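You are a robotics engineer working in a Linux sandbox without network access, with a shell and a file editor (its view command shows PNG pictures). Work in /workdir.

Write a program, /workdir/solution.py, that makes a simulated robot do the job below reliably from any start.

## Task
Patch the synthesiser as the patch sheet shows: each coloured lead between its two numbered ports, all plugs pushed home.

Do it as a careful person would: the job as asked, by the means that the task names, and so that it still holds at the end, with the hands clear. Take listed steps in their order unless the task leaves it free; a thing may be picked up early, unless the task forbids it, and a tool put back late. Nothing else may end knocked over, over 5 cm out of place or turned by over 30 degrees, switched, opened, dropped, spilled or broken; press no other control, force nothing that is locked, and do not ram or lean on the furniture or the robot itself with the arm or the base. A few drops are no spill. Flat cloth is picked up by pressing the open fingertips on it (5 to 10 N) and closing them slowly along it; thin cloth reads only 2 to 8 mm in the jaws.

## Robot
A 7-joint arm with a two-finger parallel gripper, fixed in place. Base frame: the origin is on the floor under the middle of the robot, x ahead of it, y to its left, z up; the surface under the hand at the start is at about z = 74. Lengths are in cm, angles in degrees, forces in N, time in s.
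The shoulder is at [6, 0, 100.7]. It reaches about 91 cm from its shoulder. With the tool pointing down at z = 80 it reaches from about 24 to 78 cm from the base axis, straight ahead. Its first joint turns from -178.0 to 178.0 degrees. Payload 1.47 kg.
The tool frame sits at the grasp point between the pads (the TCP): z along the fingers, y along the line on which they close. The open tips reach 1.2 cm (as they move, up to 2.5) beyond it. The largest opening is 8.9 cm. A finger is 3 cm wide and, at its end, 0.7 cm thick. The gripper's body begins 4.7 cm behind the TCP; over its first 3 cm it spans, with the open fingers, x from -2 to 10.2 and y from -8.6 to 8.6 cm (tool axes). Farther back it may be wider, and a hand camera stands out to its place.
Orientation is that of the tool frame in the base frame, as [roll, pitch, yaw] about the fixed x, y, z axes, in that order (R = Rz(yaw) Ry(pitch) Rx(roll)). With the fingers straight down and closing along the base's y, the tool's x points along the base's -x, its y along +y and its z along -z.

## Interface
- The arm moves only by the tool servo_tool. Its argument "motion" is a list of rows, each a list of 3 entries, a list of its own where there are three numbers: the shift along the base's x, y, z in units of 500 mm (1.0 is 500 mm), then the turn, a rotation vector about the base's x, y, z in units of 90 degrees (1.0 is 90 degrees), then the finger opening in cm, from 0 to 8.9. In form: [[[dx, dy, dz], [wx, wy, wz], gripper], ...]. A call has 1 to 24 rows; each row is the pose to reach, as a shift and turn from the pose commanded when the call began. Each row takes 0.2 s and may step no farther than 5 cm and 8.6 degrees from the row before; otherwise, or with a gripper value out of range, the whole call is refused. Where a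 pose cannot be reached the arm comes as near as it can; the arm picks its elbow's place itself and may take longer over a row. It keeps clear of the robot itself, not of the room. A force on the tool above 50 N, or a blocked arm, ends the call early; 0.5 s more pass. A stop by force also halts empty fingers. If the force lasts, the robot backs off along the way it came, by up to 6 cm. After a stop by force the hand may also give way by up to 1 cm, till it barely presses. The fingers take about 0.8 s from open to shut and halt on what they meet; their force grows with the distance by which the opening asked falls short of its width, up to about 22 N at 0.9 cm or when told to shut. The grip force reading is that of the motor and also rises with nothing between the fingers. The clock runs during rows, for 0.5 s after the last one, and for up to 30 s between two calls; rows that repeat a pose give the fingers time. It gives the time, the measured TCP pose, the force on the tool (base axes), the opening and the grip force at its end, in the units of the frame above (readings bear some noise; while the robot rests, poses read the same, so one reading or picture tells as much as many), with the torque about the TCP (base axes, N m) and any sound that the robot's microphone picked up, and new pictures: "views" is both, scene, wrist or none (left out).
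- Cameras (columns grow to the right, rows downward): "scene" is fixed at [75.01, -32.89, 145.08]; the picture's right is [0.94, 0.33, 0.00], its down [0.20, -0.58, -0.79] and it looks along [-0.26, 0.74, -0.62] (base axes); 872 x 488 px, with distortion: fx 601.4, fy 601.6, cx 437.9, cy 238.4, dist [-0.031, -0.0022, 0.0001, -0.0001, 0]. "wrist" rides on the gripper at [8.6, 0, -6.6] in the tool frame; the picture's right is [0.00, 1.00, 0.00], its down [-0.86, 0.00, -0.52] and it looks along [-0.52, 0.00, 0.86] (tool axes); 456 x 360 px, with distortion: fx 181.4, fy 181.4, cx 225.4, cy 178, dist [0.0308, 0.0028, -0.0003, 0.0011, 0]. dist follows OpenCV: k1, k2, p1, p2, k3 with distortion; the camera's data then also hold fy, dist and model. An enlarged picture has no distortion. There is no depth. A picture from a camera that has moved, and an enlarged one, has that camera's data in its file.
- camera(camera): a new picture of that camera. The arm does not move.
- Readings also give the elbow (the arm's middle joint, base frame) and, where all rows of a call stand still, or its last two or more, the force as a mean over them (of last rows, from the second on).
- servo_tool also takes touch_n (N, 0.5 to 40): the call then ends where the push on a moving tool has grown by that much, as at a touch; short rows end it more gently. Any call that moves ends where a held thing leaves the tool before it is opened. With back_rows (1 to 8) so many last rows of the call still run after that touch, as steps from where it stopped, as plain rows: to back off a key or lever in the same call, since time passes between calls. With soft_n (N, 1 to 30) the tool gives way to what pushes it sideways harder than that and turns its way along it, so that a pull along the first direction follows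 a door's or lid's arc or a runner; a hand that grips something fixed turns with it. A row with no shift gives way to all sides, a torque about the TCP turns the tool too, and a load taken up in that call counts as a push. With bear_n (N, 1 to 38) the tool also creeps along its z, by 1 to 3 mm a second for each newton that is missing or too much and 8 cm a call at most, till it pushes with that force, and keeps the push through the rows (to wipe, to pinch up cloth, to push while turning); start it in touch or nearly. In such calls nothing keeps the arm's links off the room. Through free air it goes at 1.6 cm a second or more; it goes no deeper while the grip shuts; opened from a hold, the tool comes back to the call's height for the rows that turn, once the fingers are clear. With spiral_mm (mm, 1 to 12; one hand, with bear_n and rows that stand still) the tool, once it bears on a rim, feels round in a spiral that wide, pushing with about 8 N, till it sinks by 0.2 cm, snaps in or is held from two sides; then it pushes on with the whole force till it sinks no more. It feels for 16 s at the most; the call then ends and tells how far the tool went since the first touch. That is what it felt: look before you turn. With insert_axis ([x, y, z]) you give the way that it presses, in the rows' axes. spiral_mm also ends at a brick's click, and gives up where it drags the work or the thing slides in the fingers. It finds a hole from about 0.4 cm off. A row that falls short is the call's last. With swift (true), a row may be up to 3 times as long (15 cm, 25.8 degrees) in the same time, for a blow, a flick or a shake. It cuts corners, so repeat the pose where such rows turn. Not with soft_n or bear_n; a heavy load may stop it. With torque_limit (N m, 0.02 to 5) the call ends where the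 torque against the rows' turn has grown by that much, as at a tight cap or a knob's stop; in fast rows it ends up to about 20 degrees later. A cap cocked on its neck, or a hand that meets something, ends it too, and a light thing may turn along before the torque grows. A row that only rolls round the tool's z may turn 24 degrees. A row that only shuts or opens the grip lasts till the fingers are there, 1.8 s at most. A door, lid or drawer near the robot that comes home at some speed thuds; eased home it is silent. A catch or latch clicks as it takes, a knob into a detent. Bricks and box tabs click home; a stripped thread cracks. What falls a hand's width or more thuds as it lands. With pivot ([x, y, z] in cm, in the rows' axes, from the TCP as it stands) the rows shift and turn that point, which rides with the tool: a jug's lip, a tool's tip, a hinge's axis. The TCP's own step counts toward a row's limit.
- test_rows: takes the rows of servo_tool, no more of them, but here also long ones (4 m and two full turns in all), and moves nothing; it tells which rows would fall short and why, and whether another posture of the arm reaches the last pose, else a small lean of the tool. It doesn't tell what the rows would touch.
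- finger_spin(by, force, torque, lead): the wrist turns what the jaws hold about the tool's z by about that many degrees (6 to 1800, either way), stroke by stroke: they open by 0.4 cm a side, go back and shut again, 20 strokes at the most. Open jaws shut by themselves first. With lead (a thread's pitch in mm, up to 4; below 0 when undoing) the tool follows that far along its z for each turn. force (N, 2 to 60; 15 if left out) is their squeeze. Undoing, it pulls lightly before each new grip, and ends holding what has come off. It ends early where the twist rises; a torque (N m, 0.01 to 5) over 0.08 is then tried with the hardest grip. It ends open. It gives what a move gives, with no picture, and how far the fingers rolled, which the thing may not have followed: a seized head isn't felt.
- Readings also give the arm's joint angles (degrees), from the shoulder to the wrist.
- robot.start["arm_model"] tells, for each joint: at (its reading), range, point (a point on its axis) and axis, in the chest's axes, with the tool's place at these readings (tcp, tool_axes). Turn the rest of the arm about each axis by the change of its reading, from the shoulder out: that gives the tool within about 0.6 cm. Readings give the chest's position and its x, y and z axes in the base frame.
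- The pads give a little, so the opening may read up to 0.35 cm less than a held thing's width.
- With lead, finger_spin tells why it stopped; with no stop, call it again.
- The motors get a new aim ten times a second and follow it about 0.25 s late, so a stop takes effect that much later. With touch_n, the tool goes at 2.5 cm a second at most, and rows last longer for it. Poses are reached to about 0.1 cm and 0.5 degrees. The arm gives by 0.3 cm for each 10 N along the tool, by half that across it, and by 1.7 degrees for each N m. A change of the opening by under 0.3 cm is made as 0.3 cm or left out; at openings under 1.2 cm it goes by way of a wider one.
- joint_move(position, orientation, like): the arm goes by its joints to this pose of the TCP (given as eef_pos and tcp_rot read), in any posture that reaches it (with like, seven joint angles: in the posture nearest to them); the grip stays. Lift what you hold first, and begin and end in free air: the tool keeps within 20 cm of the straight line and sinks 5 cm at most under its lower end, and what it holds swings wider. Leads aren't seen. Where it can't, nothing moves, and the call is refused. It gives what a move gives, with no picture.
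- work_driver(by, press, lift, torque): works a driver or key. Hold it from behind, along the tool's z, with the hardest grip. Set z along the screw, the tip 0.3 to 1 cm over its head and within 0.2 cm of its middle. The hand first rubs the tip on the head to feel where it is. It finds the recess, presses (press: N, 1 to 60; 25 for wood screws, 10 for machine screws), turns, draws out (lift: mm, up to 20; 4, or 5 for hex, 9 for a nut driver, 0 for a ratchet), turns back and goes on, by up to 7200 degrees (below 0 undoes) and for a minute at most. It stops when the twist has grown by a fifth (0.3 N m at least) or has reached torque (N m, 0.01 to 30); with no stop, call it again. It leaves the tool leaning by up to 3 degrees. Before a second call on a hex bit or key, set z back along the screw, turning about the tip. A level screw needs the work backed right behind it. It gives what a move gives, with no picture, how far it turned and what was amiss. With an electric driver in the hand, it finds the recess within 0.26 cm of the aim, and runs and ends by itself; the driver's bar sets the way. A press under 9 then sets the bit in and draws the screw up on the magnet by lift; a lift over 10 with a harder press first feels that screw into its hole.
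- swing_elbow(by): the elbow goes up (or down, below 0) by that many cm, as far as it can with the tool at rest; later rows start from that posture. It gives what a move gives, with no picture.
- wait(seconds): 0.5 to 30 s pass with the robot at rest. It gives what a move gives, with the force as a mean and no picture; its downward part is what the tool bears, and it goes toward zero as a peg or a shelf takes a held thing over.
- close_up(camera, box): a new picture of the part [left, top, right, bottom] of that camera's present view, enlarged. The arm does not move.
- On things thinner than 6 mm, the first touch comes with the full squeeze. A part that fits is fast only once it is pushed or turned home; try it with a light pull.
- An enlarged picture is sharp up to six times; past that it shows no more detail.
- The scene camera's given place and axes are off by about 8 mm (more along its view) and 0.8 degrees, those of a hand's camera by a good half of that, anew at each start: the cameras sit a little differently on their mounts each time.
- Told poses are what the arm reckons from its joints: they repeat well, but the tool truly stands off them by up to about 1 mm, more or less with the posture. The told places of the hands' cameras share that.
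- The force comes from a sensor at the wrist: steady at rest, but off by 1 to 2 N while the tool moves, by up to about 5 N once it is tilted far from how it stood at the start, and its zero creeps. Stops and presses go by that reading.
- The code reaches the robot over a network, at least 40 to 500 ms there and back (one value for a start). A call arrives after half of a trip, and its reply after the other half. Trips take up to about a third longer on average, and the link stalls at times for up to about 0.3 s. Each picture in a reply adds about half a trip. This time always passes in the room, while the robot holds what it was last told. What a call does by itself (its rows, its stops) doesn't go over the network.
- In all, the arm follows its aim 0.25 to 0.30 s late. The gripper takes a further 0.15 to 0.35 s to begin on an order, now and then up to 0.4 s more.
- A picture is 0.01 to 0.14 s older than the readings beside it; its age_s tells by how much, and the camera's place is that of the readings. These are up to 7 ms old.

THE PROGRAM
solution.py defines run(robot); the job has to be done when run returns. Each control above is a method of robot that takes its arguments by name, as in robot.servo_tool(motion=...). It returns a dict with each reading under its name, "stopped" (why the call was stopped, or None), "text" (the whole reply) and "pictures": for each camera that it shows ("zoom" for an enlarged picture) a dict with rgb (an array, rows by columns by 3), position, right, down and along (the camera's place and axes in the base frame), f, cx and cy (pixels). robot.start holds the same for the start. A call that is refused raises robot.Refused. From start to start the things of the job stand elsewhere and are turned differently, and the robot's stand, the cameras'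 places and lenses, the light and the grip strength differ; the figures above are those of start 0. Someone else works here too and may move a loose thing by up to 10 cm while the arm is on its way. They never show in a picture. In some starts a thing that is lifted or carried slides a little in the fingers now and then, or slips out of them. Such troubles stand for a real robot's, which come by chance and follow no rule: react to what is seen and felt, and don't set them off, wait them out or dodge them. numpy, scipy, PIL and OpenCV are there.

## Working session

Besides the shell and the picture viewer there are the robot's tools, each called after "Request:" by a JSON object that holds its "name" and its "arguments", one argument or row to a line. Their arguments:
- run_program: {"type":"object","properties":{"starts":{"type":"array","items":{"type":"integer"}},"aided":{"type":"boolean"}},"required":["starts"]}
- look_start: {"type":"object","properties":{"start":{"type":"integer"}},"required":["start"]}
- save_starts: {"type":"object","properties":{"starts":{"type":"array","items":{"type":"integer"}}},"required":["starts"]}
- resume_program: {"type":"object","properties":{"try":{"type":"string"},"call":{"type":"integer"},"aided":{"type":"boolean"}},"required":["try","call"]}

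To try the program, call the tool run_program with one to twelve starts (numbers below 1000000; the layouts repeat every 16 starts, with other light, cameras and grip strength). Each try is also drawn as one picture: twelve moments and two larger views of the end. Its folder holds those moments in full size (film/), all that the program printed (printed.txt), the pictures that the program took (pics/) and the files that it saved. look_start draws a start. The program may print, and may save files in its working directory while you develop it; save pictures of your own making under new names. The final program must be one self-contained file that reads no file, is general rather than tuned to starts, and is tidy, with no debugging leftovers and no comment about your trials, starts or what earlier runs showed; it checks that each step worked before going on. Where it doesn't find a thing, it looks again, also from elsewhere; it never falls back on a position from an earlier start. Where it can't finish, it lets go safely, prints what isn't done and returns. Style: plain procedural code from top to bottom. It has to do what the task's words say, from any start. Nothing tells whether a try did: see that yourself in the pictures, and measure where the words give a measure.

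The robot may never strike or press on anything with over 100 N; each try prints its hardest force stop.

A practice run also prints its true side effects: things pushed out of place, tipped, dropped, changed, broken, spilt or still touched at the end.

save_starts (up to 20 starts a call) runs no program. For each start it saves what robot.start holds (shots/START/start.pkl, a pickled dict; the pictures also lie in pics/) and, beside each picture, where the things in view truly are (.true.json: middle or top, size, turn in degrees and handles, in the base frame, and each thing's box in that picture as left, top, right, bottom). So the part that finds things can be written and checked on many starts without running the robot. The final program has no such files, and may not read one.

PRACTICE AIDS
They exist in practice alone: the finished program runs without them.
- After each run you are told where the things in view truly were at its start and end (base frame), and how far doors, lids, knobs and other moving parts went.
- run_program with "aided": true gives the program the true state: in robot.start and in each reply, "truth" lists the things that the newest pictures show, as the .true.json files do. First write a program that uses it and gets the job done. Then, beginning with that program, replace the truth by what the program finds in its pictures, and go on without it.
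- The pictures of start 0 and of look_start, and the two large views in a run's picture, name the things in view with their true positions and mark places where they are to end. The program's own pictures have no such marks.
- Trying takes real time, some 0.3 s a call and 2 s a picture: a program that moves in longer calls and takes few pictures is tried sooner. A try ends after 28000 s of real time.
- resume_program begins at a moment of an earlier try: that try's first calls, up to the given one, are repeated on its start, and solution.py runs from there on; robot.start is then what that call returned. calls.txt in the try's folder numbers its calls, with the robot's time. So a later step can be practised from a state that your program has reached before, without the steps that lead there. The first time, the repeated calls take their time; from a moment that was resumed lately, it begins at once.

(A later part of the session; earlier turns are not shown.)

```bash
cd /workdir && cat src/70_handle.py
```

```text
# ---------------------------------------------------------------- handling plugs and cables

def clear_of_synth(job, position, rotation):
    points = position + rotation.apply(HAND_POINTS)
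    offsets = points - job.synth[:3]
    return not np.any((offsets @ ahead(job.synth[3]) > -0.2) & (points[:, 2] < SYNTH_TOP)
                      & (np.abs(offsets @ rightward(job.synth[3])) < SYNTH_HALF_WIDTH))


def grasp_poses(point, rotation):
    """The tool's place high above a thing, and with the fingertips well below its middle."""
    low = point - 0.7 * UP - rotation.apply([0, 0, FINGERTIP])
    return at_height(low, CRUISE), low


def can_grasp(job, point, rotation, entry, then):
    """Whether a thing can be taken from the entry with reach to spare, and the hand can go on through these poses."""
    above, low = grasp_poses(point, rotation)
    spare = 1.5 * ahead(bearing(point - SHOULDER))
    poses = [(position, rotation) for position in (above + entry + spare, low + spare, low + 4 * UP)]
    return clear_of_synth(job, low + 0.3 * UP, rotation) and within_reach(job, poses + then)


def grasp(job, point, rotation, entry, part):
    """Bring the shut fingers in from the entry just over a part of a lead, open them, go down and take it.

    Tells whether they hold something of that size."""
    above, low = grasp_poses(point, rotation)
    slant = abs(rotation.apply([1.0, 0.0, 0.0])[2])
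    over = low + (0.7 + part.radius + 0.25 + 0.6 * slant) * UP
    if not (move(job, above + entry, rotation, SHUT, rest=0) and move(job, low + entry + 6.0 * UP, rotation)):
        return False
    job.empty_force = felt_force(job)
    if not move(job, over + entry, rotation, touch_n=3):
        if tool_pose(job)[0][2] > over[2] + 0.5:
            return False
        over = at_height(over, tool_pose(job)[0][2] + 0.2)
    if entry.any() and not move(job, over, rotation, touch_n=3):
        return False
    nudge(job, grip=2 * part.radius + 1.0, rest=1)
    touched = not nudge(job, low - tool_pose(job)[0], steps=13, rest=0, touch_n=3)
    nudge(job, 0.08 * UP * (touched and part is not BY_CABLE))
    depth = 0.7 + low[2] - tool_pose(job)[0][2] + slant * FINGER_WIDTH / 2
    note(job, "depth", depth, "entry", entry)  #DEV
    if depth < 0.15 - 2 * (RADIUS - part.radius):
        return False
    nudge(job, grip=SHUT, rest=3)
    job.held = job.last["grip_width"]
    job.shallow = depth < 0.25 or job.held < 2 * part.radius - 0.05
    note(job, "width", job.held)  #DEV
    return part.least < job.held < part.most


def slipped(job):
    return job.last["grip_width"] < job.held - 0.2


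def release(job, opening):
    nudge(job, grip=opening, rest=3)
    rise(job)


def haul(job, position, rotation):
    """Move with a lead in the fingers. Tells what went wrong, if anything."""
    arrived = move(job, position, rotation, touch_n=SNAG)
    pull = np.linalg.norm(felt_force(job) - job.empty_force)
    note(job, "haul", arrived, pull)  #DEV
    if slipped(job):
        return "slipped out"
    if pull > SNAG + 1.0 or "force" in (job.last["stopped"] or ""):
        return "snagged"
    return None if arrived else "out of reach"


def set_down(job, way):
    """Take what the fingers still hold along these poses, lower it at the last one and let go."""
    for position, rotation in way[:-1]:
        if not slipped(job):
            move(job, position, rotation, touch_n=SNAG + 2)
    if not slipped(job):
        move(job, *way[-1], stride=0.4, rest=0, touch_n=2.5)
    release(job, STRADDLE)


def carry_over(job, lift, way):
    """Lift what the fingers hold, take it over these poses and set it down. Tells what went wrong, if anything."""
    here, turned = tool_pose(job)
    for position, rotation in [(here, turned)] + way:
        if trouble := haul(job, at_height(position, here[2] + lift), rotation):
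            break
    now, turned = tool_pose(job)
    set_down(job, [(at_height(now, min(now[2], way[-1][0][2])), turned)])
    return trouble


def on_the_table(job, point):
    offset = point - job.synth[:3]
    return abs(offset @ rightward(job.synth[3])) < 24.0 and -offset @ ahead(job.synth[3]) < 27.0


def pinch_spots(job, chart, k, plug, path):
    """Up to three places, well apart, where the fingers have most room on the cable behind a plug."""
    spots, best = [], []
    for i in range(2, len(path) - 2):
        along, shift = bearing(path[i - 2] - path[i + 2]), at_height(path[i] - grasp_point(plug), 0.0)
        points = round_about(chart, k, path[i], along)
        hanging, lying = points[points[:, 2] > 0.7], points[(points[:, 2] <= 0.7) & (points[:, 2] > -0.5)]
        cost = 0.15 * abs(i - 4) + 6 * under_fingers(lying, PINCH) + under_fingers(hanging, PINCH)
        if on_the_table(job, path[i] + shift):
            spots.append((cost, i, along, shift, way_in(hanging, along)))
    for spot in sorted(spots):
        if len(best) < 3 and all(abs(spot[1] - other[1]) >= 4 for other in best):
            best.append(spot)
    note(job, "spots", [[spot[1], spot[0]] for spot in best], len(path))  #DEV
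    return [(path[i], BY_SLEEVE if i < 4 else BY_CABLE, *rest) for _, i, *rest in best]


def pull_clear(job, k, plug):
    """Draw a plug by its own cable out from among other leads and on to bare board; tells whether it was drawn."""
    middle = at_height(plug[:3] - 8 * plug_axis(plug), BOARD + RADIUS)
    views = close_looks(job, middle, 1.5)
    if len(views) < 2:
        return False
    path, chart = trace_cable(views, k, plug)[:19], chart_leads(views, middle, 22.0)
    stash(job, "pull", views=views, chart=chart, path=path, plug=plug, k=k)  #DEV
    for point, part, along, shift, entry in pinch_spots(job, chart, k, plug, path):
        aside = way_aside(job, views, chart, k, point, along)
        for turn, lean in ((0.0, 0.0), (15.0 * job.side, 0.0), (180.0, 0.0), (0.0, 10.0), (0.0, 18.0)):
            rotation = hand(along + turn, lean)
            end = grasp_poses(point, rotation)[1] + shift + 0.8 * UP
            way = [(end, rotation)] + [(end + aside, rotation)] * bool(aside.any())
            if can_grasp(job, point, rotation, entry, way):
                note(job, "pinch", point, "shift", shift, "aside", aside)  #DEV
                if grasp(job, point, rotation, entry, part):
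                    carry_over(job, 1.0, way)
                    return True
                release(job, 2 * part.radius + 1.0)
                break
    return False


def in_fingers(tilt, before, above):
    """The point so far before and above the middle of the fingertips when the hand tilts, in the tool frame."""
    return hand(0.0, tilt).inv().apply([before, 0.0, above]) + [0.0, 0.0, FINGERTIP]


def port_pose(job, place, nose, tilt, gap):
    """The tool's pose that puts the held plug's front end that far before a port.

    At a far port the hand rolls about the plug, so that the wrist stays nearer to the shoulder."""
    far = np.clip(np.linalg.norm((place - SHOULDER)[:2]) - 70.0, 0.0, 8.0)
    rotation = hand(job.synth[3], tilt, -2.0 * far * np.sin(np.radians(off_radial(place, job.synth[3]))))
    return place - gap * ahead(job.synth[3]) - rotation.apply(nose), rotation


def choose_grip(job, plug, entry, port):
    """The hand's orientation on the plug, and its lean against the plug, with which the port is in reach too."""
    place = port_places(job.synth)[port]
    for skew in (0.0, 12.0 * job.side):
        for lean in LEANS:
            tilt = lean - min(plug[4], 0.0)
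            rotation = hand(plug[3] + skew, tilt + plug[4])
            if tilt > 25 or tilt + plug[4] > 25:
                break
            nose = in_fingers(tilt, GRASP_BEHIND, 0.4)
            home, level = port_pose(job, place, nose, tilt, -1.0)
            spare = Rotation.from_euler("z", -3.0 * job.side, degrees=True) * level
            if can_grasp(job, grasp_point(plug), rotation, entry,
                         [(port_pose(job, place, nose, tilt, STAND_OFF)[0] + 2.6 * UP, level), (home, spare)]):
                return rotation, tilt
    return None


def choose_side(job, point, heading, port):
    """Wind the last joint to the side on which it has most room both at a plug and at its port."""
    at_plug = off_radial(point, job.synth[3]) + wrap(heading - job.synth[3])
    at_port = off_radial(port_places(job.synth)[port], job.synth[3])
    wind_arm(job, job.side if job.side * (at_plug + at_port) > -6.0 else -job.side)


def lay_straight(job, plug, entry):
    """Lift a plug and lay it down nearer to the robot, turned towards the ports as far as the arm allows."""
    point = grasp_point(plug)
    spot = at_height(point - 3.0 * ahead(bearing(point - SHOULDER)), BOARD + RADIUS)
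    for lean in LEANS:
        rotation = hand(plug[3], lean)
        for margin in (-25.0, -10.0, 5.0):
            turned = hand(easy_heading(job, spot, job.synth[3], margin), lean)
            end = grasp_poses(spot, turned)[1]
            if clear_of_synth(job, end, turned) and can_grasp(job, point, rotation, entry, [(end + 3 * UP, turned)]):
                note(job, "relay", margin)  #DEV
                if grasp(job, point, rotation, entry, BY_BARREL):
                    return carry_over(job, 2.0, [(end + 0.4 * UP, turned)]) != "snagged"
                release(job, STRADDLE)
                return False
    return False


def push_home(job, place, nose, rotation, most):
    """Push a plug in step by step, giving way to side forces, till it stands a firm push after its snap.

    Tells whether its pin went into the hole."""
    forward = ahead(job.synth[3])
    frame = np.array([forward, rightward(job.synth[3]), UP])
    zero = felt_force(job)

    def state():
        here, turned = tool_pose(job)
        return (here + turned.apply(nose) - place) @ forward, frame @ (felt_force(job) - zero), turned

    if state()[0] < -1.5 and not nudge(job, (-0.7 - state()[0]) * forward, steps=10, rest=0, touch_n=6):
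        if state()[0] < -1.0 and not slipped(job):
            nudge(job, rest=2, bear_n=8, spiral_mm=4, insert_axis=forward.tolist())
            note(job, "spiral", state()[0], state()[1])  #DEV
    peak, deepest = 0.0, 0.45
    for _ in range(40):
        depth, force, turned = state()
        note(job, "push", depth, force)  #DEV
        peak = max(peak, -force[0])
        if "heard: snap" in job.last["text"]:
            most, deepest = min(most, max(FIRM, peak + 4.0)), depth + 0.4
        if -force[0] > (11.0 if depth < -1.0 else most) or depth > deepest or slipped(job):
            break
        nudge(job, 0.13 * forward + 0.03 * force[1:] @ frame[1:],
              0.5 * (rotation * turned.inv()).as_rotvec(degrees=True), rest=2, pivot=turned.apply(nose).tolist())
    for _ in range(4):
        force = state()[1]
        if np.linalg.norm(force) < 4:
            break
        nudge(job, 0.03 * force @ frame, rest=2)
    return depth > -1.0


def leave_port(job, rotation):
    """Let go of a plug in its port and lift the hand off it."""
    nudge(job, grip=STRADDLE - 0.2, rest=2)
    move(job, tool_pose(job)[0] - rotation.apply([0.0, 0.0, 3.5]) - 0.4 * ahead(job.synth[3]), rotation, rest=0)
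    rise(job)


def press_again(job, port, gap):
    """Take a plug that stands out of its port by the sleeve behind its barrel, and push on the barrel's end."""
    place, behind = port_places(job.synth)[port], BARREL + FINGER_WIDTH / 2
    point = place - (behind + gap + 0.35) * ahead(job.synth[3])
    choose_side(job, point, job.synth[3], port)
    for lean in LEANS:
        nose = in_fingers(lean, behind, 0.7)
        home, rotation = port_pose(job, place, nose, lean, -0.5)
        if can_grasp(job, point, rotation, np.zeros(3), [(home, rotation)]):
            if grasp(job, point, rotation, np.zeros(3), BY_SLEEVE):
                push_home(job, place, nose, rotation, 27.0)
            leave_port(job, rotation)
            return


def way_to_port(job, plug, place, before, level, hanging):
    """Poses from the grasp: back from under what hangs over the plug, up, across and down before the port."""
    here, turned = tool_pose(job)
    over, forward = before + (CARRY - place[2]) * UP, ahead(job.synth[3])
    way = [(here, turned)]
    if under_fingers(hanging - [2.0, 0.0, 0.0], SHUT) + under_fingers(hanging, SHUT) > 0.15:
        way.append((here - 3.5 * ahead(plug[3]) + 0.7 * UP, turned))
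    lifted = way[-1][0] - max(5.0 - (place - way[-1][0]) @ forward, 0.0) * forward
    return way + [(at_height(lifted, max(over[2], here[2] + 1.5)), turned), (over, level), (before, level)]


def plug_in(job, k, plug, port, tilt, hanging, port_hidden):
    """Take the held plug to a port and push it home. Tells what went wrong, if anything; the fingers end empty."""
    here, turned = tool_pose(job)
    axis = hand(0.0, tilt).inv().apply(ahead(0.0))
    aimed = turned.inv().apply(grasp_point(plug) - here) * [1, 0, 1] + GRASP_BEHIND * axis
    note(job, "grip", job.last["grip_width"], here[2], aimed, tilt)  #DEV
    nose = sight_nose(job, held_view(job, aimed), k, aimed, axis)
    if nose is None:
        release(job, STRADDLE)
        return "no clean grip"
    place = port_places(job.synth)[port]
    before, level = port_pose(job, place, nose, tilt, STAND_OFF)
    way = way_to_port(job, plug, place, before, level, hanging)
    for leg in range(1, len(way)):
        if trouble := haul(job, *way[leg]):
            set_down(job, way[leg - 1::-1])
            return trouble
    nudge(job)
    pic = held_view(job, nose)
    nose, ring = sight_nose(job, pic, k, aimed, axis), sight_ring(pic, place, job.synth[3])
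    note(job, "refit", None if ring is None else ring - place)  #DEV
    if nose is None or (ring is None and not port_hidden):
        set_down(job, way[-2::-1])
        return "slid in the fingers" if nose is None else "port not seen"
    place = place + (0.0 if ring is None else (ring - place) * [1.0, 1.0, 0.5]) + AIM_ABOVE * UP
    move(job, *port_pose(job, place, nose, tilt, STAND_OFF - 0.4), rest=2)
    if slipped(job) or not push_home(job, place, nose, level, 25.0):
        set_down(job, way[::-1])
        return "missed the port"
    leave_port(job, level)
    return None
```

```bash
cd /workdir && cat src/90_run.py src/dev_*.py; cat lg.sh
```

```text
# ---------------------------------------------------------------- the job

def free_ports(job, k):
    return [port for port in job.leads[k].ports if port not in job.seated]


def cover(job, k, plugs):
    """How badly the loop that lead k will form gets in the way of these plugs."""
    ends = port_places(job.synth)[list(job.leads[k].ports)]
    half = max(np.linalg.norm(ends[1] - ends[0]) / 2, 2.0)
    angle = np.linspace(0, np.pi, 40)[:, None]
    loop = (ends.mean(0) + half * np.cos(angle) * rightward(job.synth[3])
            - (3.0 + (14.5 - 0.45 * half) * np.sin(angle) ** 0.6) * ahead(job.synth[3]))
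    outline = np.float32(loop[:, :2])
    inside = np.array([cv2.pointPolygonTest(outline, tuple(grasp_point(plug)[:2]), True) for plug in plugs])
    return float(np.sum(np.where(inside > 0, np.clip(1.5 - inside / 4, 0.6, 1), np.clip(1.5 + inside / 2.5, 0, 1))))


def choose_lead(job, view, waiting):
    """The lead to go on with, and its loose plugs: a begun one, or the first of the least cluttered order."""
    begun = [k for k in waiting if len(free_ports(job, k)) == 1]
    if begun:
        return begun[0], loose_plugs(job, view, begun[0])
    plugs = {k: loose_plugs(job, view, k) for k in waiting}
    covers = {(a, b): cover(job, a, plugs[b]) for a, b in permutations(waiting, 2)}
    order = min(permutations(waiting), key=lambda order: sum(covers[pair] for pair in combinations(order, 2)))
    note(job, "order", [NAME(job, k) for k in order], {NAME(job, k): len(p) for k, p in plugs.items()})  #DEV
    return order[0], plugs[order[0]]


def choose_end(job, k, plugs):
    """The plug to take next and its port, so that the lead is neither twisted nor dragged far."""
    ports, right = free_ports(job, k), rightward(job.synth[3])
    places = port_places(job.synth)[ports]
    if len(plugs) == 1:
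        return plugs[0], ports[np.argmin(np.linalg.norm(places - plugs[0][:3], axis=1))]
    way = 1 if (places.mean(0) - np.mean(plugs, axis=0)[:3]) @ right > 0 else -1
    first, second = (1, 0) if way > 0 else (0, 1)
    stretched = np.linalg.norm(places[first] - plugs[second][:3]) > 24.0
    return plugs[first], ports[second if stretched and way != job.side else first]


def advance(job, k, plug, port, troubles):
    """One attempt at one plug, given what went wrong before. Tells what keeps it from being in its port."""
    choose_side(job, plug[:3], plug[3], port)
    views = close_looks(job, grasp_point(plug), 2.0, 20.0 + 30.0 * (troubles.count("not seen") % 2))
    LOG.clear()  #DEV
    plugs = find_plugs(job, views, k, grasp_point(plug), 14.0, 14.0) if len(views) > 1 else []
    note(job, "close", NAME(job, k), port + 1, LOG, *[CHECK(job, k, p) for p in plugs])  #DEV
    if not plugs:
        stash(job, "lost", views=views, plug=plug, k=k)  #DEV
        return "not seen"
    plug = min(plugs, key=lambda other: np.linalg.norm(grasp_point(other) - grasp_point(plug)))
    chart = chart_leads(views, grasp_point(plug), 14.0)
    stash(job, "grasp", views=views, chart=chart, plug=plug, k=k)  #DEV
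    points = round_about(chart, k, grasp_point(plug), plug[3])
    hanging, crowded = points[points[:, 2] > 0.5], under_fingers(points, STRADDLE) > 0.15
    note(job, "way", under_fingers(hanging, STRADDLE), under_fingers(points, STRADDLE))  #DEV
    entry, aside = way_in(hanging, plug[3]), way_aside(job, views, chart, k, grasp_point(plug), plug[3])
    last = troubles[-1]
    if last == "snagged" or (last == "no clean grip" and (crowded or aside.any() or troubles[-2] == last)):
        if pull_clear(job, k, plug):
            return "drawn clear"
    grip = None if last == "out of reach" else choose_grip(job, plug, entry, port)
    if grip is None and last != "out of reach":
        wind_arm(job, -job.side)
        grip = choose_grip(job, plug, entry, port)
    if grip is None:
        wind_arm(job, 1 if off_radial(plug[:3], plug[3]) > 0 else -1)
        if lay_straight(job, plug, entry):
            return "laid straight"
        return "drawn clear" if pull_clear(job, k, plug) else "no way to take it"
    rotation, tilt = grip
    if not grasp(job, grasp_point(plug), rotation, entry, BY_BARREL):
        release(job, STRADDLE)
        return "no clean grip"
    if job.shallow and last != "laid aside" and aside.any():
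        note(job, "aside", aside)  #DEV
        trouble = carry_over(job, 1.2, [(tool_pose(job)[0] + aside, rotation)])
        return "snagged" if trouble == "snagged" else "laid aside"
    return plug_in(job, k, plug, port, tilt, hanging, last == "port not seen")


def check_seats(job):
    """Look at the plugs not yet seen to be home, and press one that stands out. Tells whether one was pressed."""
    for port in sorted(set(job.seated) - job.home):
        gap = inspect_port(job, port)
        if gap is None:
            continue
        if gap == np.inf:
            del job.seated[port]
        elif gap < 0.1:
            job.home.add(port)
        elif job.presses[port] < 3:
            job.presses[port] += 1
            note(job, "== press", port + 1, gap)  #DEV
            press_again(job, port, gap)
            return True
    return False


def patch(job):
    """Plug in one end after another, looking afresh each time, and at the end inspect all plugs once more."""
    troubles, inspected = [[None] for _ in job.leads], False
    while (view := overview(job)) is not None:
        if check_seats(job):
            continue
        waiting = [k for k in range(len(job.leads)) if free_ports(job, k) and len(troubles[k]) <= ATTEMPTS]
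        if not waiting:
            if inspected:
                return
            job.home, inspected = set(), True
            continue
        k, plugs = choose_lead(job, view, waiting)
        if not plugs or troubles[k][-1] == "not seen":
            stash(job, "none", views=[view], k=k)  #DEV
            plugs = search_lead(job, k, len(troubles[k])) or plugs
        trouble, inspected = "not seen", False
        if plugs:
            plug, port = choose_end(job, k, plugs)
            trouble = advance(job, k, plug, port, troubles[k])
            if trouble is None:
                job.seated[port] = k
        note(job, "==", NAME(job, k), port + 1 if plugs else "none", trouble)  #DEV
        troubles[k].append(trouble)
    print("The synthesiser is no longer to be seen.")


def run(robot):
    job = SimpleNamespace(robot=robot, last=robot.start, grip=OPEN, side=1, lens=None, mount=np.zeros(6),
                          synth=None, lettering=None, empty_force=None, held=0.0, shallow=False,
                          leads=[], seated={}, home=set(), presses=[0] * PORTS)
    try:
        if find_work(job):
            patch(job)
    except robot.Refused as why:
        print("The robot refused to go on:", why)
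    release(job, max(job.grip, STRADDLE))
    rise(job, TABLE + 22)
    empty = [port + 1 for k in range(len(job.leads)) for port in free_ports(job, k)]
    unsure = [port + 1 for port in job.seated if port not in job.home]
    if not job.leads:
        print("Nothing is patched: the synthesiser or its sheet was not found.")
    elif empty or unsure:
        print(f"Not done. Ports without their plug: {sorted(empty)}; plugs not seen to be home: {sorted(unsure)}.")
    else:
        print("All leads are patched and all plugs are home.")


import pickle as _pickle
_OUT = []
_PICS = []
_STASH = []
_TRUTH = {}
_NAMES = {(3, 7): "orange", (9, 10): "white", (1, 4): "blue", (6, 8): "pink", (5, 11): "purple"}


def NAME(job, k):
    return _NAMES.get(tuple(job.leads[k].ports), str(k))


def CHECK(job, k, p):
    S = job.synth
    d = p[:3] - S[:3]
    s = "| t %.1f s %.1f z %.2f h %.0f p %.0f" % (d @ rightward(S[3]), -d @ ahead(S[3]), p[2], wrap(p[3] - S[3]), p[4])
    T = [t for t in _TRUTH.get("last", []) if t["name"] == NAME(job, k) + " synth plug"]
    if T:
        c = p[:3] - 1.1 * plug_axis(p)
        t = min(T, key=lambda t: np.linalg.norm(c - t["centre"]))
        d = c - t["centre"]
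        s += " err " + _fmt(np.array([d @ ahead(p[3]), d @ rightward(p[3]), d[2], (p[3] - t["yaw"]) % 180 - 90, t["tilt"]]))
    return s


def _fmt(v):
    if isinstance(v, np.ndarray): return str(np.round(v.astype(float), 2).tolist())
    if isinstance(v, (float, np.floating)): return "%.2f" % v
    if isinstance(v, list): return "[" + " ".join(_fmt(x) for x in v) + "]"
    return str(v).replace("\n", " / ")


def note(job, *a):
    _OUT.append("%6.1f " % job.last["clock"] + " ".join(_fmt(v) for v in a))


def trace(job):
    r = job.last
    extra = [l for l in r["text"].split("\n") if ":" not in l or l.split(":")[0] not in (
        "clock", "eef_pos", "tcp_rot", "force", "mean force", "torque", "grip_width", "grasp_force", "joint angles", "elbow",
        "joints allow a turn about the tool's z of", "chest position", "chest axes")]
    note(job, "   .", "#%d" % job.robot.calls, np.array(r["eef_pos"]), np.array(r["tcp_rot"]), np.array(r["force"]), r["grip_width"], "j", np.round(r["joint angles"]).astype(int).tolist(), *extra)


def keep(job, pic):
    import sys
    f = sys._getframe(3)
    _PICS.append(dict(pic=pic, mount=job.mount.copy(), synth=None if job.synth is None else job.synth.copy(),
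                      pos=job.last["eef_pos"], rot=job.last["tcp_rot"], by=f.f_code.co_name, clock=job.last["clock"],
                      truth=_TRUTH.get("last"), seated=dict(job.seated)))
    note(job, "   pic", len(_PICS) - 1, f.f_code.co_name)


def stash(job, what, views=(), **kw):
    ids = [next(i for i in range(len(_PICS) - 1, -1, -1) if _PICS[i]["pic"]["rgb"] is v["rgb"]) for v in views]
    _STASH.append(dict(kw, what=what, views=ids, clock=job.last["clock"], synth=job.synth.copy(), seated=dict(job.seated)))
    _TRUTH["job"] = job
    note(job, "   stash", len(_STASH) - 1, what, ids)


class _Counted:
    def __init__(self, robot):
        self._robot, self.calls = robot, 0

    def __getattr__(self, name):
        v = getattr(self._robot, name)
        if name in ("start", "Refused"): return v

        def call(**kw):
            self.calls += 1
            r = v(**kw)
            if r.get("pictures") and "truth" in r: _TRUTH["last"] = r["truth"]
            return r
        return call


_run = run


def run(robot):
    try:
        _run(_Counted(robot))
    except Exception:
        import traceback
        _OUT.append(traceback.format_exc())
        print(_OUT[-1][-300:])
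    finally:
        open("out.txt", "w").write("\n".join(_OUT) + "\n")
        job = _TRUTH.get("job")
        _pickle.dump(dict(pics=_PICS, stash=_STASH, leads=job and job.leads, lens=job and job.lens, lettering=job and job.lettering), open("pics.pkl", "wb"))
#!/bin/bash
# compact log: lg.sh run [pattern]
grep -E "^ *[0-9.]+ +(${2:-==|order|survey|sheet|relay|pinch|spiral|refused})|Error|Traceback" /workdir/runs/$1/out.txt | cut -c1-${3:-120}
```

Request:
{"name": "run_program", "arguments": {
  "starts": [161,170,172,173,174],
  "aided": false
}}

```text
start 161: the program ran to its end; ended at 1015 s after 667 calls; force stops 0; side effects: none; picture: runs/017_start161/film.png
truly, at the start (base frame, cm): orange synth lead middle [60.9, -1.7, 74.7]; orange synth plug middle [69.5, 4.3, 74.9], turned 135.0 degrees; orange synth plug middle [66.9, 6.9, 74.9], turned 135.0 degrees; white synth lead middle [55.7, 3.4, 74.7]; white synth plug middle [64.3, 9.5, 74.9], turned 135.0 degrees; white synth plug middle [61.7, 12.1, 74.9], turned 135.0 degrees; blue synth lead middle [50.4, 8.7, 74.7]; blue synth plug middle [59.1, 14.7, 74.9], turned 135.0 degrees; blue synth plug middle [56.5, 17.4, 74.9], turned 135.0 degrees; pink synth lead middle [45.2, 14.0, 74.7]; pink synth plug middle [53.8, 20.0, 74.9], turned 135.0 degrees; pink synth plug middle [51.2, 22.6, 74.9], turned 135.0 degrees; purple synth lead middle [40.0, 19.2, 74.7]; purple synth plug middle [48.6, 25.2, 74.9], turned 135.0 degrees; purple synth plug middle [46.0, 27.8, 74.9], turned 135.0 degrees; lead board middle [52.3, 10.6, 74.2], turned 135.0 degrees
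truly, at the end (base frame, cm): orange synth lead middle [51.2, 23.3, 76.2]; orange synth plug middle [53.6, 33.4, 77.6], turned 133.0 degrees; orange synth plug middle [62.1, 24.4, 77.6], turned 133.0 degrees; white synth lead middle [59.6, 12.1, 75.9]; white synth plug middle [68.4, 17.6, 77.6], turned 133.0 degrees; white synth plug middle [66.3, 19.9, 77.6], turned 133.0 degrees; blue synth lead middle [45.6, 28.6, 75.9]; blue synth plug middle [49.3, 37.9, 77.6], turned 133.0 degrees; blue synth plug middle [55.7, 31.2, 77.6], turned 133.0 degrees; pink synth lead middle [54.9, 17.1, 75.9]; pink synth plug middle [64.2, 22.1, 77.6], turned 133.0 degrees; pink synth plug middle [59.9, 26.7, 77.6], turned 133.0 degrees; purple synth lead middle [57.3, 15.9, 76.3]; purple synth plug middle [70.6, 15.4, 77.6], turned 133.0 degrees; purple synth plug middle [57.8, 28.9, 77.6], turned 133.0 degrees; patchable synthesiser middle [64.8, 33.3, 77.9], turned -47.0 degrees
All leads are patched and all plugs are home.

start 170: the program ran to its end; ended at 1947 s after 1108 calls; force stops 0; side effects: none; picture: runs/017_start170/film.png
truly, at the start (base frame, cm): orange synth lead middle [39.3, 20.6, 74.7]; orange synth plug middle [45.6, 12.1, 74.9], turned 46.0 degrees; orange synth plug middle [48.1, 14.8, 74.9], turned 46.0 degrees; white synth lead middle [44.4, 26.0, 74.7]; white synth plug middle [50.7, 17.5, 74.9], turned 46.0 degrees; white synth plug middle [53.2, 20.2, 74.9], turned 46.0 degrees; blue synth lead middle [49.5, 31.4, 74.7]; blue synth plug middle [55.8, 22.9, 74.9], turned 46.0 degrees; blue synth plug middle [58.3, 25.5, 74.9], turned 46.0 degrees; pink synth lead middle [54.6, 36.7, 74.7]; pink synth plug middle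 [60.9, 28.2, 74.9], turned 46.0 degrees; pink synth plug middle [63.4, 30.9, 74.9], turned 46.0 degrees; purple synth lead middle [59.7, 42.1, 74.7]; purple synth plug middle [66.0, 33.6, 74.9], turned 46.0 degrees; purple synth plug middle [68.5, 36.3, 74.9], turned 46.0 degrees; lead board middle [51.5, 29.5, 74.2], turned 46.0 degrees
truly, at the end (base frame, cm): orange synth lead middle [59.9, 25.6, 75.9]; orange synth plug middle [64.6, 14.8, 77.6], turned 56.0 degrees; orange synth plug middle [71.5, 25.1, 77.6], turned 56.0 degrees; white synth lead middle [51.7, 13.9, 75.9]; white synth plug middle [59.4, 7.1, 77.6], turned 56.0 degrees; white synth plug middle [61.1, 9.6, 77.6], turned 56.0 degrees; blue synth lead middle [64.0, 32.0, 75.9]; blue synth plug middle [69.8, 22.5, 77.6], turned 56.0 degrees; blue synth plug middle [75.0, 30.2, 77.6], turned 56.0 degrees; pink synth lead middle [44.3, 27.3, 74.8]; pink synth plug middle [49.9, 36.5, 74.9], turned -31.0 degrees; pink synth plug middle [50.5, 34.9, 75.0], turned -40.0 degrees; purple synth lead middle [56.8, 15.5, 76.6]; purple synth plug middle [68.0, 19.9, 77.6], turned 57.0 degrees; purple synth plug middle [57.7, 4.5, 77.6], turned 56.0 degrees; patchable synthesiser middle [73.9, 14.1, 77.9], turned -124.0 degrees
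Not done. Ports without their plug: [7, 9]; plugs not seen to be home: [].

start 172: the program ran to its end; ended at 1008 s after 653 calls; force stops 0; side effects: none; picture: runs/017_start172/film.png
truly, at the start (base frame, cm): orange synth lead middle [61.7, 5.7, 74.7]; orange synth plug middle [70.3, 11.7, 74.9], turned 135.0 degrees; orange synth plug middle [67.7, 14.3, 74.9], turned 135.0 degrees; white synth lead middle [56.4, 10.9, 74.7]; white synth plug middle [65.1, 16.9, 74.9], turned 135.0 degrees; white synth plug middle [62.5, 19.6, 74.9], turned 135.0 degrees; blue synth lead middle [51.2, 16.2, 74.7]; blue synth plug middle [59.9, 22.2, 74.9], turned 135.0 degrees; blue synth plug middle [57.3, 24.8, 74.9], turned 135.0 degrees; pink synth lead middle [46.0, 21.5, 74.7]; pink synth plug middle [54.7, 27.4, 74.9], turned 135.0 degrees; pink synth plug middle [52.1, 30.1, 74.9], turned 135.0 degrees; purple synth lead middle [40.8, 26.7, 74.7]; purple synth plug middle [49.5, 32.7, 74.9], turned 135.0 degrees; purple synth plug middle [46.9, 35.3, 74.9], turned 135.0 degrees
truly, at the end (base frame, cm): orange synth lead middle [50.6, 29.8, 76.2]; orange synth plug middle [53.0, 40.0, 77.6], turned 135.0 degrees; orange synth plug middle [61.6, 31.1, 77.6], turned 134.0 degrees; white synth lead middle [59.5, 18.4, 76.0]; white synth plug middle [68.0, 24.4, 77.6], turned 134.0 degrees; white synth plug middle [65.8, 26.6, 77.6], turned 134.0 degrees; blue synth lead middle [45.4, 34.8, 75.9]; blue synth plug middle [48.7, 44.5, 77.6], turned 134.0 degrees; blue synth plug middle [55.1, 37.8, 77.6], turned 134.0 degrees; pink synth lead middle [54.5, 23.8, 75.9]; pink synth plug middle [63.7, 28.8, 77.6], turned 134.0 degrees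; pink synth plug middle [59.4, 33.3, 77.6], turned 134.0 degrees; purple synth lead middle [56.9, 22.5, 76.3]; purple synth plug middle [70.1, 22.1, 77.6], turned 134.0 degrees; purple synth plug middle [57.3, 35.5, 77.6], turned 134.0 degrees; lead board middle [53.1, 18.1, 74.2], turned 135.0 degrees
All leads are patched and all plugs are home.

start 173: the program ran to its end; ended at 1267 s after 805 calls; force stops 0; side effects: none; picture: runs/017_start173/film.png
truly, at the start (base frame, cm): orange synth lead middle [58.5, 2.5, 74.7]; orange synth plug middle [67.0, 8.6, 74.9], turned 136.0 degrees; orange synth plug middle [64.4, 11.1, 74.9], turned 136.0 degrees; white synth lead middle [53.1, 7.6, 74.7]; white synth plug middle [61.7, 13.7, 74.9], turned 136.0 degrees; white synth plug middle [59.1, 16.3, 74.9], turned 136.0 degrees; blue synth lead middle [47.8, 12.8, 74.7]; blue synth plug middle [56.4, 18.9, 74.9], turned 136.0 degrees; blue synth plug middle [53.8, 21.5, 74.9], turned 136.0 degrees; pink synth lead middle [42.5, 18.0, 74.7]; pink synth plug middle [51.1, 24.1, 74.9], turned 136.0 degrees; pink synth plug middle [48.5, 26.7, 74.9], turned 136.0 degrees; purple synth lead middle [37.3, 23.1, 74.7]; purple synth plug middle [45.8, 29.3, 74.9], turned 136.0 degrees; purple synth plug middle [43.2, 31.8, 74.9], turned 136.0 degrees; lead board middle [49.7, 14.7, 74.2], turned 136.0 degrees
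truly, at the end (base frame, cm): orange synth lead middle [49.8, 26.3, 76.1]; orange synth plug middle [50.8, 36.4, 77.6], turned 142.0 degrees; orange synth plug middle [60.5, 28.6, 77.6], turned 141.0 degrees; white synth lead middle [59.5, 16.4, 76.0]; white synth plug middle [67.7, 22.8, 77.6], turned 141.0 degrees; white synth plug middle [65.3, 24.7, 77.6], turned 141.0 degrees; blue synth lead middle [44.0, 30.3, 75.8]; blue synth plug middle [46.0, 40.2, 77.6], turned 142.0 degrees; blue synth plug middle [53.2, 34.4, 77.6], turned 141.0 degrees; pink synth lead middle [54.5, 20.4, 75.9]; pink synth plug middle [62.9, 26.7, 77.6], turned 141.0 degrees; pink synth plug middle [58.1, 30.5, 77.6], turned 141.0 degrees; purple synth lead middle [57.1, 19.4, 76.4]; purple synth plug middle [70.2, 20.9, 77.6], turned 141.0 degrees; purple synth plug middle [55.6, 32.5, 77.6], turned 141.0 degrees; patchable synthesiser middle [61.9, 37.9, 77.9], turned -39.0 degrees
All leads are patched and all plugs are home.

start 174: the program ran to its end; ended at 1051 s after 652 calls; force stops 0; side effects: none; picture: runs/017_start174/film.png
truly, at the start (base frame, cm): orange synth lead middle [60.9, 5.3, 74.7]; orange synth plug middle [69.5, 11.3, 74.9], turned 135.0 degrees; orange synth plug middle [66.9, 14.0, 74.9], turned 135.0 degrees; white synth lead middle [55.7, 10.5, 74.7]; white synth plug middle [64.3, 16.6, 74.9], turned 135.0 degrees; white synth plug middle [61.7, 19.2, 74.9], turned 135.0 degrees; blue synth lead middle [50.4, 15.8, 74.7]; blue synth plug middle [59.1, 21.8, 74.9], turned 135.0 degrees; blue synth plug middle [56.5, 24.4, 74.9], turned 135.0 degrees; pink synth lead middle [45.2, 21.0, 74.7]; pink synth plug middle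 [53.8, 27.0, 74.9], turned 135.0 degrees; pink synth plug middle [51.2, 29.7, 74.9], turned 135.0 degrees; purple synth lead middle [40.0, 26.3, 74.7]; purple synth plug middle [48.6, 32.3, 74.9], turned 135.0 degrees; purple synth plug middle [46.0, 34.9, 74.9], turned 135.0 degrees
truly, at the end (base frame, cm): orange synth lead middle [54.8, 25.0, 76.4]; orange synth plug middle [64.5, 25.4, 77.6], turned 127.0 degrees; orange synth plug middle [57.0, 35.3, 77.6], turned 126.0 degrees; white synth lead middle [60.5, 18.2, 76.2]; white synth plug middle [70.2, 18.1, 77.6], turned 127.0 degrees; white synth plug middle [68.3, 20.5, 77.6], turned 127.0 degrees; blue synth lead middle [52.3, 28.5, 75.9]; blue synth plug middle [58.9, 32.8, 77.6], turned 127.0 degrees; blue synth plug middle [53.2, 40.2, 77.6], turned 128.0 degrees; pink synth lead middle [56.1, 20.0, 75.6]; pink synth plug middle [66.4, 23.0, 77.6], turned 127.0 degrees; pink synth plug middle [62.6, 27.9, 77.6], turned 127.0 degrees; purple synth lead middle [58.9, 17.6, 76.1]; purple synth plug middle [72.1, 15.6, 77.6], turned 127.0 degrees; purple synth plug middle [60.7, 30.3, 77.6], turned 127.0 degrees; patchable synthesiser middle [68.1, 34.1, 77.9], turned -53.0 degrees
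All leads are patched and all plugs are home.
```

```bash
cd /workdir && for s in 161 170 172 173 174; do echo "--- $s"; ./lg.sh 017_start$s 'survey |==|spiral|pinch|relay|aside|refused' 110; done
```

```text
--- 161
  19.9 survey [59.37, 28.4, 77.35, 43.11] [0.23, 0.52, 0.13, -0.71, -0.08, -0.02] 79 2.08 0.35
 120.6 == blue 5 None
 215.1 == blue 2 None
 308.9 == pink 9 None
 391.6 == pink 7 None
 472.1 == white 10 None
 550.2 == white 11 None
 636.4 == purple 12 None
 677.1 == purple 6 no clean grip
 705.7 pinch [47.28, 21.98, 74.54] shift [0.96, -3.56, 0.0] aside [0.0, 0.0, 0.0]
 728.5 == purple 6 drawn clear
 804.0 == purple 6 None
 884.3 == orange 8 None
 978.3 == orange 4 None
--- 170
  16.7 survey [67.77, 18.84, 77.55, -36.22] [0.1, -0.01, -0.05, 0.12, 0.04, 0.13] 84 0.71 0.34
 108.3 == pink 9 slid in the fingers
 183.3 == pink 9 slid in the fingers
 226.7 == pink 9 no clean grip
 260.6 pinch [58.25, 29.48, 75.35] shift [-3.5, 1.11, 0.0] aside [-0.54, 1.99, 0.0]
 285.1 == pink 9 drawn clear
 383.9 == blue 2 None
 477.5 == blue 5 None
 575.9 == orange 4 None
 635.5 spiral -0.55 [-5.95, 0.1, -0.16]
 664.2 == orange 8 None
 756.1 == white 11 None
 846.9 == white 10 None
 886.5 == purple 6 no clean grip
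 915.8 pinch [59.55, 39.35, 74.56] shift [-5.75, 5.09, 0.0] aside [-1.58, 2.0, 0.0]
 944.2 == purple 6 drawn clear
1036.0 == purple 6 None
1126.9 == purple 12 None
1182.8 == pink 7 no clean grip
1215.3 pinch [56.16, 37.55, 74.97] shift [-5.12, 2.41, 0.0] aside [-0.63, 1.69, 0.0]
1241.6 == pink 7 drawn clear
1282.5 == pink 7 no clean grip
1314.6 pinch [55.37, 35.92, 74.95] shift [-3.49, 1.23, 0.0] aside [-1.44, 0.42, 0.0]
1339.6 == pink 7 drawn clear
1410.7 == pink 7 slid in the fingers
1483.1 == pink 7 slid in the fingers
1523.4 == pink 7 no clean grip
1556.5 pinch [51.44, 35.79, 75.14] shift [-3.55, -0.78, 0.0] aside [-0.27, 0.42, 0.0]
1581.1 == pink 7 drawn clear
1629.3 == pink 7 no clean grip
1662.5 pinch [49.19, 35.55, 74.95] shift [-2.7, -1.72, 0.0] aside [0.08, -1.8, 0.0]
1686.1 == pink 7 drawn clear
1759.8 == pink 7 slid in the fingers
1772.7 == pink 7 not seen
1807.3 == pink 7 not seen
1842.4 == pink 7 not seen
1875.5 == pink 7 not seen
1909.3 == pink 7 not seen
--- 172
  19.2 survey [58.7, 34.83, 77.58, 43.41] [0.26, 0.15, -1.5, 0.42, -0.34, -0.29] 83 0.70 0.30
 120.4 == blue 5 None
 214.7 == blue 2 None
 306.2 == pink 9 None
 378.6 == pink 7 None
 454.6 == white 10 None
 521.9 spiral -0.27 [-7.65, 0.79, 0.09]
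 544.9 == white 11 None
 628.5 == purple 12 None
 672.5 == purple 6 no clean grip
 700.7 pinch [48.18, 28.77, 74.87] shift [0.65, -3.64, 0.0] aside [0.0, 0.0, 0.0]
 723.8 == purple 6 drawn clear
 794.6 == purple 6 None
 872.1 == orange 8 None
 970.5 == orange 4 None
--- 173
  20.3 survey [57.42, 32.43, 77.53, 51.19] [-0.14, 0.01, -0.43, 0.1, 0.02, 0.02] 87 0.88 0.32
 120.7 == blue 5 None
 216.5 == blue 2 None
 313.8 == pink 9 None
 399.4 == pink 7 None
 483.9 == white 10 None
 519.8 aside [-3.66, 1.04, 0.0]
 528.2 == white 11 laid aside
 613.1 == white 11 None
 655.7 == purple 12 no clean grip
 685.9 pinch [39.71, 22.66, 74.66] shift [-5.48, -6.06, 0.0] aside [0.04, -0.71, 0.0]
 710.4 == purple 12 drawn clear
 794.6 == orange 8 None
 882.2 == orange 4 None
 974.5 == purple 12 None
1014.6 == purple 6 no clean grip
1040.7 pinch [42.54, 22.77, 74.91] shift [2.52, -1.97, 0.0] aside [0.0, 0.0, 0.0]
1064.9 == purple 6 drawn clear
1102.7 == purple 6 no clean grip
1129.5 pinch [46.62, 19.46, 74.72] shift [3.61, -3.0, 0.0] aside [0.36, -0.35, 0.0]
1155.4 == purple 6 drawn clear
1238.9 == purple 6 None
--- 174
  16.4 survey [62.44, 29.81, 77.58, 37.06] [0.11, 0.0, 0.85, 0.53, -0.4, -0.13] 86 0.75 0.28
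 122.5 == blue 2 None
 209.7 == blue 5 None
 309.7 == white 11 None
 389.5 == white 10 None
 479.5 == pink 9 None
 568.2 == pink 7 None
 656.9 == orange 8 None
 744.2 == orange 4 None
 835.1 == purple 12 None
 883.3 == purple 6 no clean grip
 914.3 pinch [48.74, 25.62, 74.98] shift [1.53, -4.43, 0.0] aside [-1.84, -0.78, 0.0]
 939.9 == purple 6 drawn clear
1021.2 == purple 6 None
```

View /workdir/runs/017_start170/film.png

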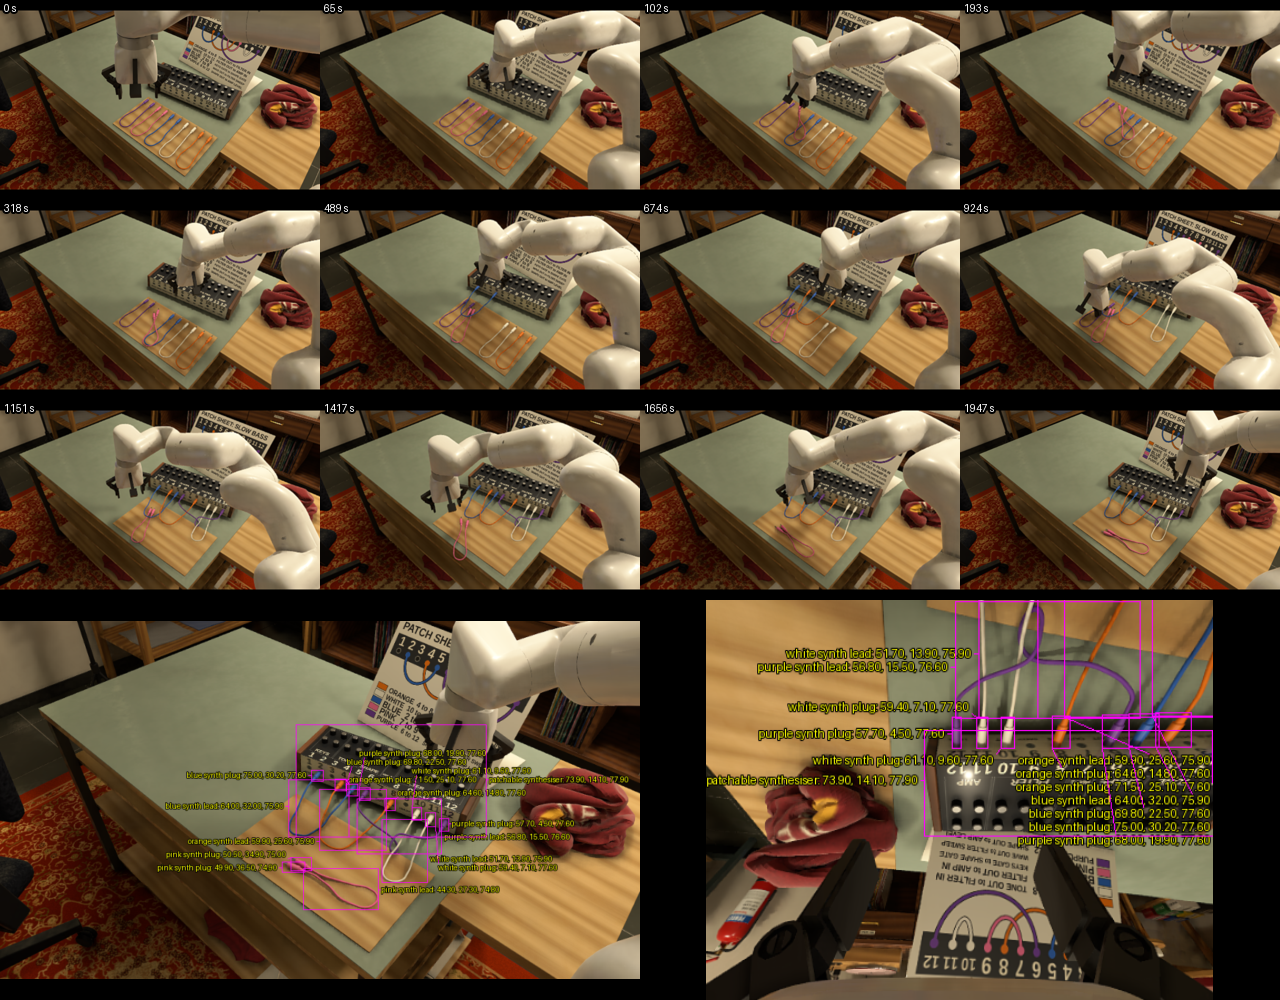

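```bash
cd /workdir && cat lib.py | head -80; cat vs.py; ./lg.sh 017_start170 'nose|grip|width|depth|close|refit|== pink|   pic [0-9]+ (plug_in|held)' 170 | head -60
```

```text
import dev,pickle,json,time,glob,sys,numpy as np
np.set_printoptions(suppress=True,linewidth=200,precision=2)
for f in sorted(glob.glob('/workdir/src/[0-9]*.py')): exec(open(f).read())
def _fmt(v):
    if isinstance(v, np.ndarray): return str(np.round(v.astype(float), 2).tolist())
    if isinstance(v, (float, np.floating)): return "%.2f" % v
    return str(v)
def note(job,*a): print('   ',*[_fmt(v) for v in a])
COL=np.array([[0,80,255],[255,140,0],[150,0,220],[255,90,150],[255,255,255]])
IDX=dict(blue=0,orange=1,purple=2,pink=3,white=4)
def show(v): return np.uint8(np.clip(np.nan_to_num(v['shares'])@COL,0,255))
def load_run(name):
    D=pickle.load(open(f'/workdir/runs/{name}/pics.pkl','rb'))
    job=SimpleNamespace(leads=D['leads'],lens=D['lens'],lettering=D['lettering'],seated={},synth=None)
    return job,D['pics'],D['stash']
def pic_of(job,e):
    R=Rotation.from_euler('xyz',e['rot'],degrees=True)
    p=remounted(e['pic'],e['mount']); p['hand axes']=R.apply(camera_axes(job.lens)); return p
def draw_chart(chart,plug,path=None,size=14):
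    sc=360/size; im=np.zeros((360,360,3),np.uint8); g=grasp_point(plug); c=g if path is None else g-6*ahead(plug[3])
    px=lambda p:(int(180+sc*((p[:3]-c)@rightward(plug[3]))),int(180-sc*((p[:3]-c)@ahead(plug[3]))))
    for p in chart[np.argsort(chart[:,2])]: cv2.circle(im,px(p),2,(COL[int(p[3])]*(1 if p[2]>g[2]+0.5 else 0.45)).tolist(),-1)
    h=plug[3]; pts=[px(g+a*ahead(h)+b*rightward(h)) for a,b in ((1.5,1.75),(1.5,-1.75),(-1.5,-1.75),(-1.5,1.75))]
    cv2.polylines(im,[np.array(pts)],True,(0,255,0),1)
    if path is not None:
        for p in path: cv2.circle(im,px(p),2,(0,255,255),-1)
    return im
"""view stash entries: vs.py run idx..."""
from lib import *
job,P,S=load_run(sys.argv[1]); ims=[]
for i in map(int,sys.argv[2:]):
    e=S[i]; job.synth=e['synth']; job.seated=e['seated']; row_=[]
    for j in e['views']:
        p=pic_of(job,P[j]); im=p['rgb'].copy()
        if 'plug' in e:
            pl=e['plug']
            for b in (0,BARREL): cv2.circle(im,tuple(map(int,project(p,pl[:3]-b*plug_axis(pl)))),2,(0,255,0) if b==0 else (255,0,0),-1)
        for u in project(p,e.get('path',np.zeros((0,3)))).astype(int): cv2.circle(im,tuple(map(int,u)),1,(0,255,255),-1)
        row_.append(im[::-1,::-1])
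    if 'chart' in e:
        c=draw_chart(e['chart'],e['plug'],e.get('path'),22 if 'path' in e else 14)
        row_.append(c[:360,:456])
    else:
        d=29 if len(e['views'])==1 else 19
        row_.append(show(with_shares(job,p,d))[::-1,::-1])
    ims+=row_+[np.zeros((2,2,3),np.uint8)]*(4-len(row_))
dev.sheet(ims,4,scale=0.8)
  51.2 close pink 9 [[1.26 0.99] [1.25 1.00] [0.96 0.99] [0.92 0.99] [0.80 0.48] [0.71 0.53]] | t -7.0 s 9.6 z 75.00 h -7 p -0 | t -3.4 s 10.1 z 74.96 h -7 p 0
  78.1 depth 0.45 entry [0.0, -0.0, 0.0]
  80.2 width 1.07
  80.2 grip 1.07 77.09 [-1.97, 0.0, 2.24] 3.00
  80.2    pic 15 held_view
  80.2 nose [-1.97, 0.0, 2.24] 0.04 0.31 -0.03
  92.9    pic 16 held_view
  92.9 nose [-1.97, 0.0, 2.24] 0.04 0.11 0.00
  92.9 refit [-0.01, -0.02, 0.03]
 108.3 == pink 9 slid in the fingers
 124.5 close pink 9 [[1.30 1.00] [1.29 1.00] [0.96 0.98] [0.88 0.99] [0.74 0.64] [0.74 0.51]] | t -3.8 s 9.4 z 74.99 h 2 p -3 | t -7.2 s 9.5 z 75.06 h 21 p 1
 153.4 depth 0.39 entry [0.0, -0.0, 0.0]
 155.5 width 1.07
 155.5 grip 1.07 77.29 [-1.88, 0.0, 2.4] 6.48
 155.5    pic 21 held_view
 155.5 nose [-1.88, 0.0, 2.4] 0.02 0.32 0.00
 168.1    pic 22 held_view
 168.1 nose [-1.88, 0.0, 2.4] -0.34 0.07 -0.24
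 168.1 refit [-0.03, -0.04, 0.03]
 183.3 == pink 9 slid in the fingers
 200.0 close pink 9 [[1.25 0.99] [1.23 1.00] [0.98 0.67] [0.91 0.99] [0.89 0.91] [0.72 0.60]] | t -4.6 s 8.6 z 75.00 h 15 p -4 | t -7.8 s 9.3 z 75.01 h 42 p 1 | t -3.8 s 
 223.8 depth -0.15 entry [0.0, -0.0, 0.0]
 226.7 == pink 9 no clean grip
 242.0 close pink 9 [[1.24 1.00] [1.24 1.00] [0.94 0.66] [0.90 0.91] [0.89 0.99] [0.71 0.60]] | t -4.5 s 8.6 z 75.05 h 15 p -4 | t -7.8 s 9.3 z 75.07 h 42 p 1 | t -3.8 s 
 273.4 depth 0.59 entry [0.0, 0.0, 0.0]
 275.4 width 0.29
 285.1 == pink 9 drawn clear
 301.4 close blue 2 [[1.23 1.00] [1.23 1.00] [0.95 1.00] [0.91 1.00] [0.75 0.46] [0.69 0.51]] | t 4.0 s 11.0 z 74.92 h -7 p -0 | t 0.4 s 10.5 z 74.93 h -7 p -0
 330.2 depth 0.40 entry [0.0, -0.0, 0.0]
 332.1 width 1.07
 332.1 grip 1.07 77.11 [-1.92, 0.0, 2.28] 3.24
 332.1    pic 38 held_view
 332.1 nose [-1.92, 0.0, 2.28] 0.10 0.96 -0.03
 345.6    pic 39 held_view
 345.6 nose [-1.92, 0.0, 2.28] 0.12 0.68 -0.03
 345.6 refit [-0.04, -0.06, 0.03]
 400.3 close blue 5 [[1.26 1.00] [0.88 1.00] [0.83 0.46] [0.68 0.47] [0.62 0.47]] | t 5.0 s 10.1 z 74.93 h -55 p -1
 426.0 depth 0.46 entry [-0.0, 0.0, 0.0]
 428.1 width 1.07
 428.1 grip 1.07 77.07 [-1.96, 0.0, 2.25] 3.87
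 428.1    pic 45 held_view
 428.1 nose [-1.96, 0.0, 2.25] 0.12 0.74 0.00
 439.6    pic 46 held_view
 439.6 nose [-1.96, 0.0, 2.25] 0.10 0.67 0.00
 439.6 refit [-0.04, -0.06, 0.03]
 495.6 close orange 4 [[1.24 0.98] [1.23 0.98] [0.91 0.97] [0.91 0.98] [0.81 0.55] [0.75 0.56]] | t 15.0 s 12.5 z 74.93 h -7 p 0 | t 18.7 s 12.9 z 74.90 h -7 p 0
 521.5 depth 0.40 entry [0.0, -0.0, 0.0]
 523.7 width 1.07
 523.7 grip 1.07 77.09 [-1.87, 0.0, 2.27] 3.00
 523.7    pic 52 held_view
 523.7 nose [-1.87, 0.0, 2.27] 0.08 0.58 0.00
 540.8    pic 53 held_view
 540.8 nose [-1.87, 0.0, 2.27] -0.18 0.20 -0.21
 540.8 refit [-0.04, -0.06, -0.05]
 589.2 close orange 8 [[1.26 0.97] [0.97 0.97] [0.80 0.59] [0.66 0.55]] | t 18.7 s 13.3 z 74.76 h -73 p -5
 612.3 depth 0.41 entry [0.24, -0.08, -0.0]
 614.4 width 1.07
 614.4 grip 1.07 77.12 [-1.83, 0.0, 2.46] 8.34
 614.4    pic 59 held_view
 614.4 nose [-1.83, 0.0, 2.46] 0.36 0.51 -0.03
```

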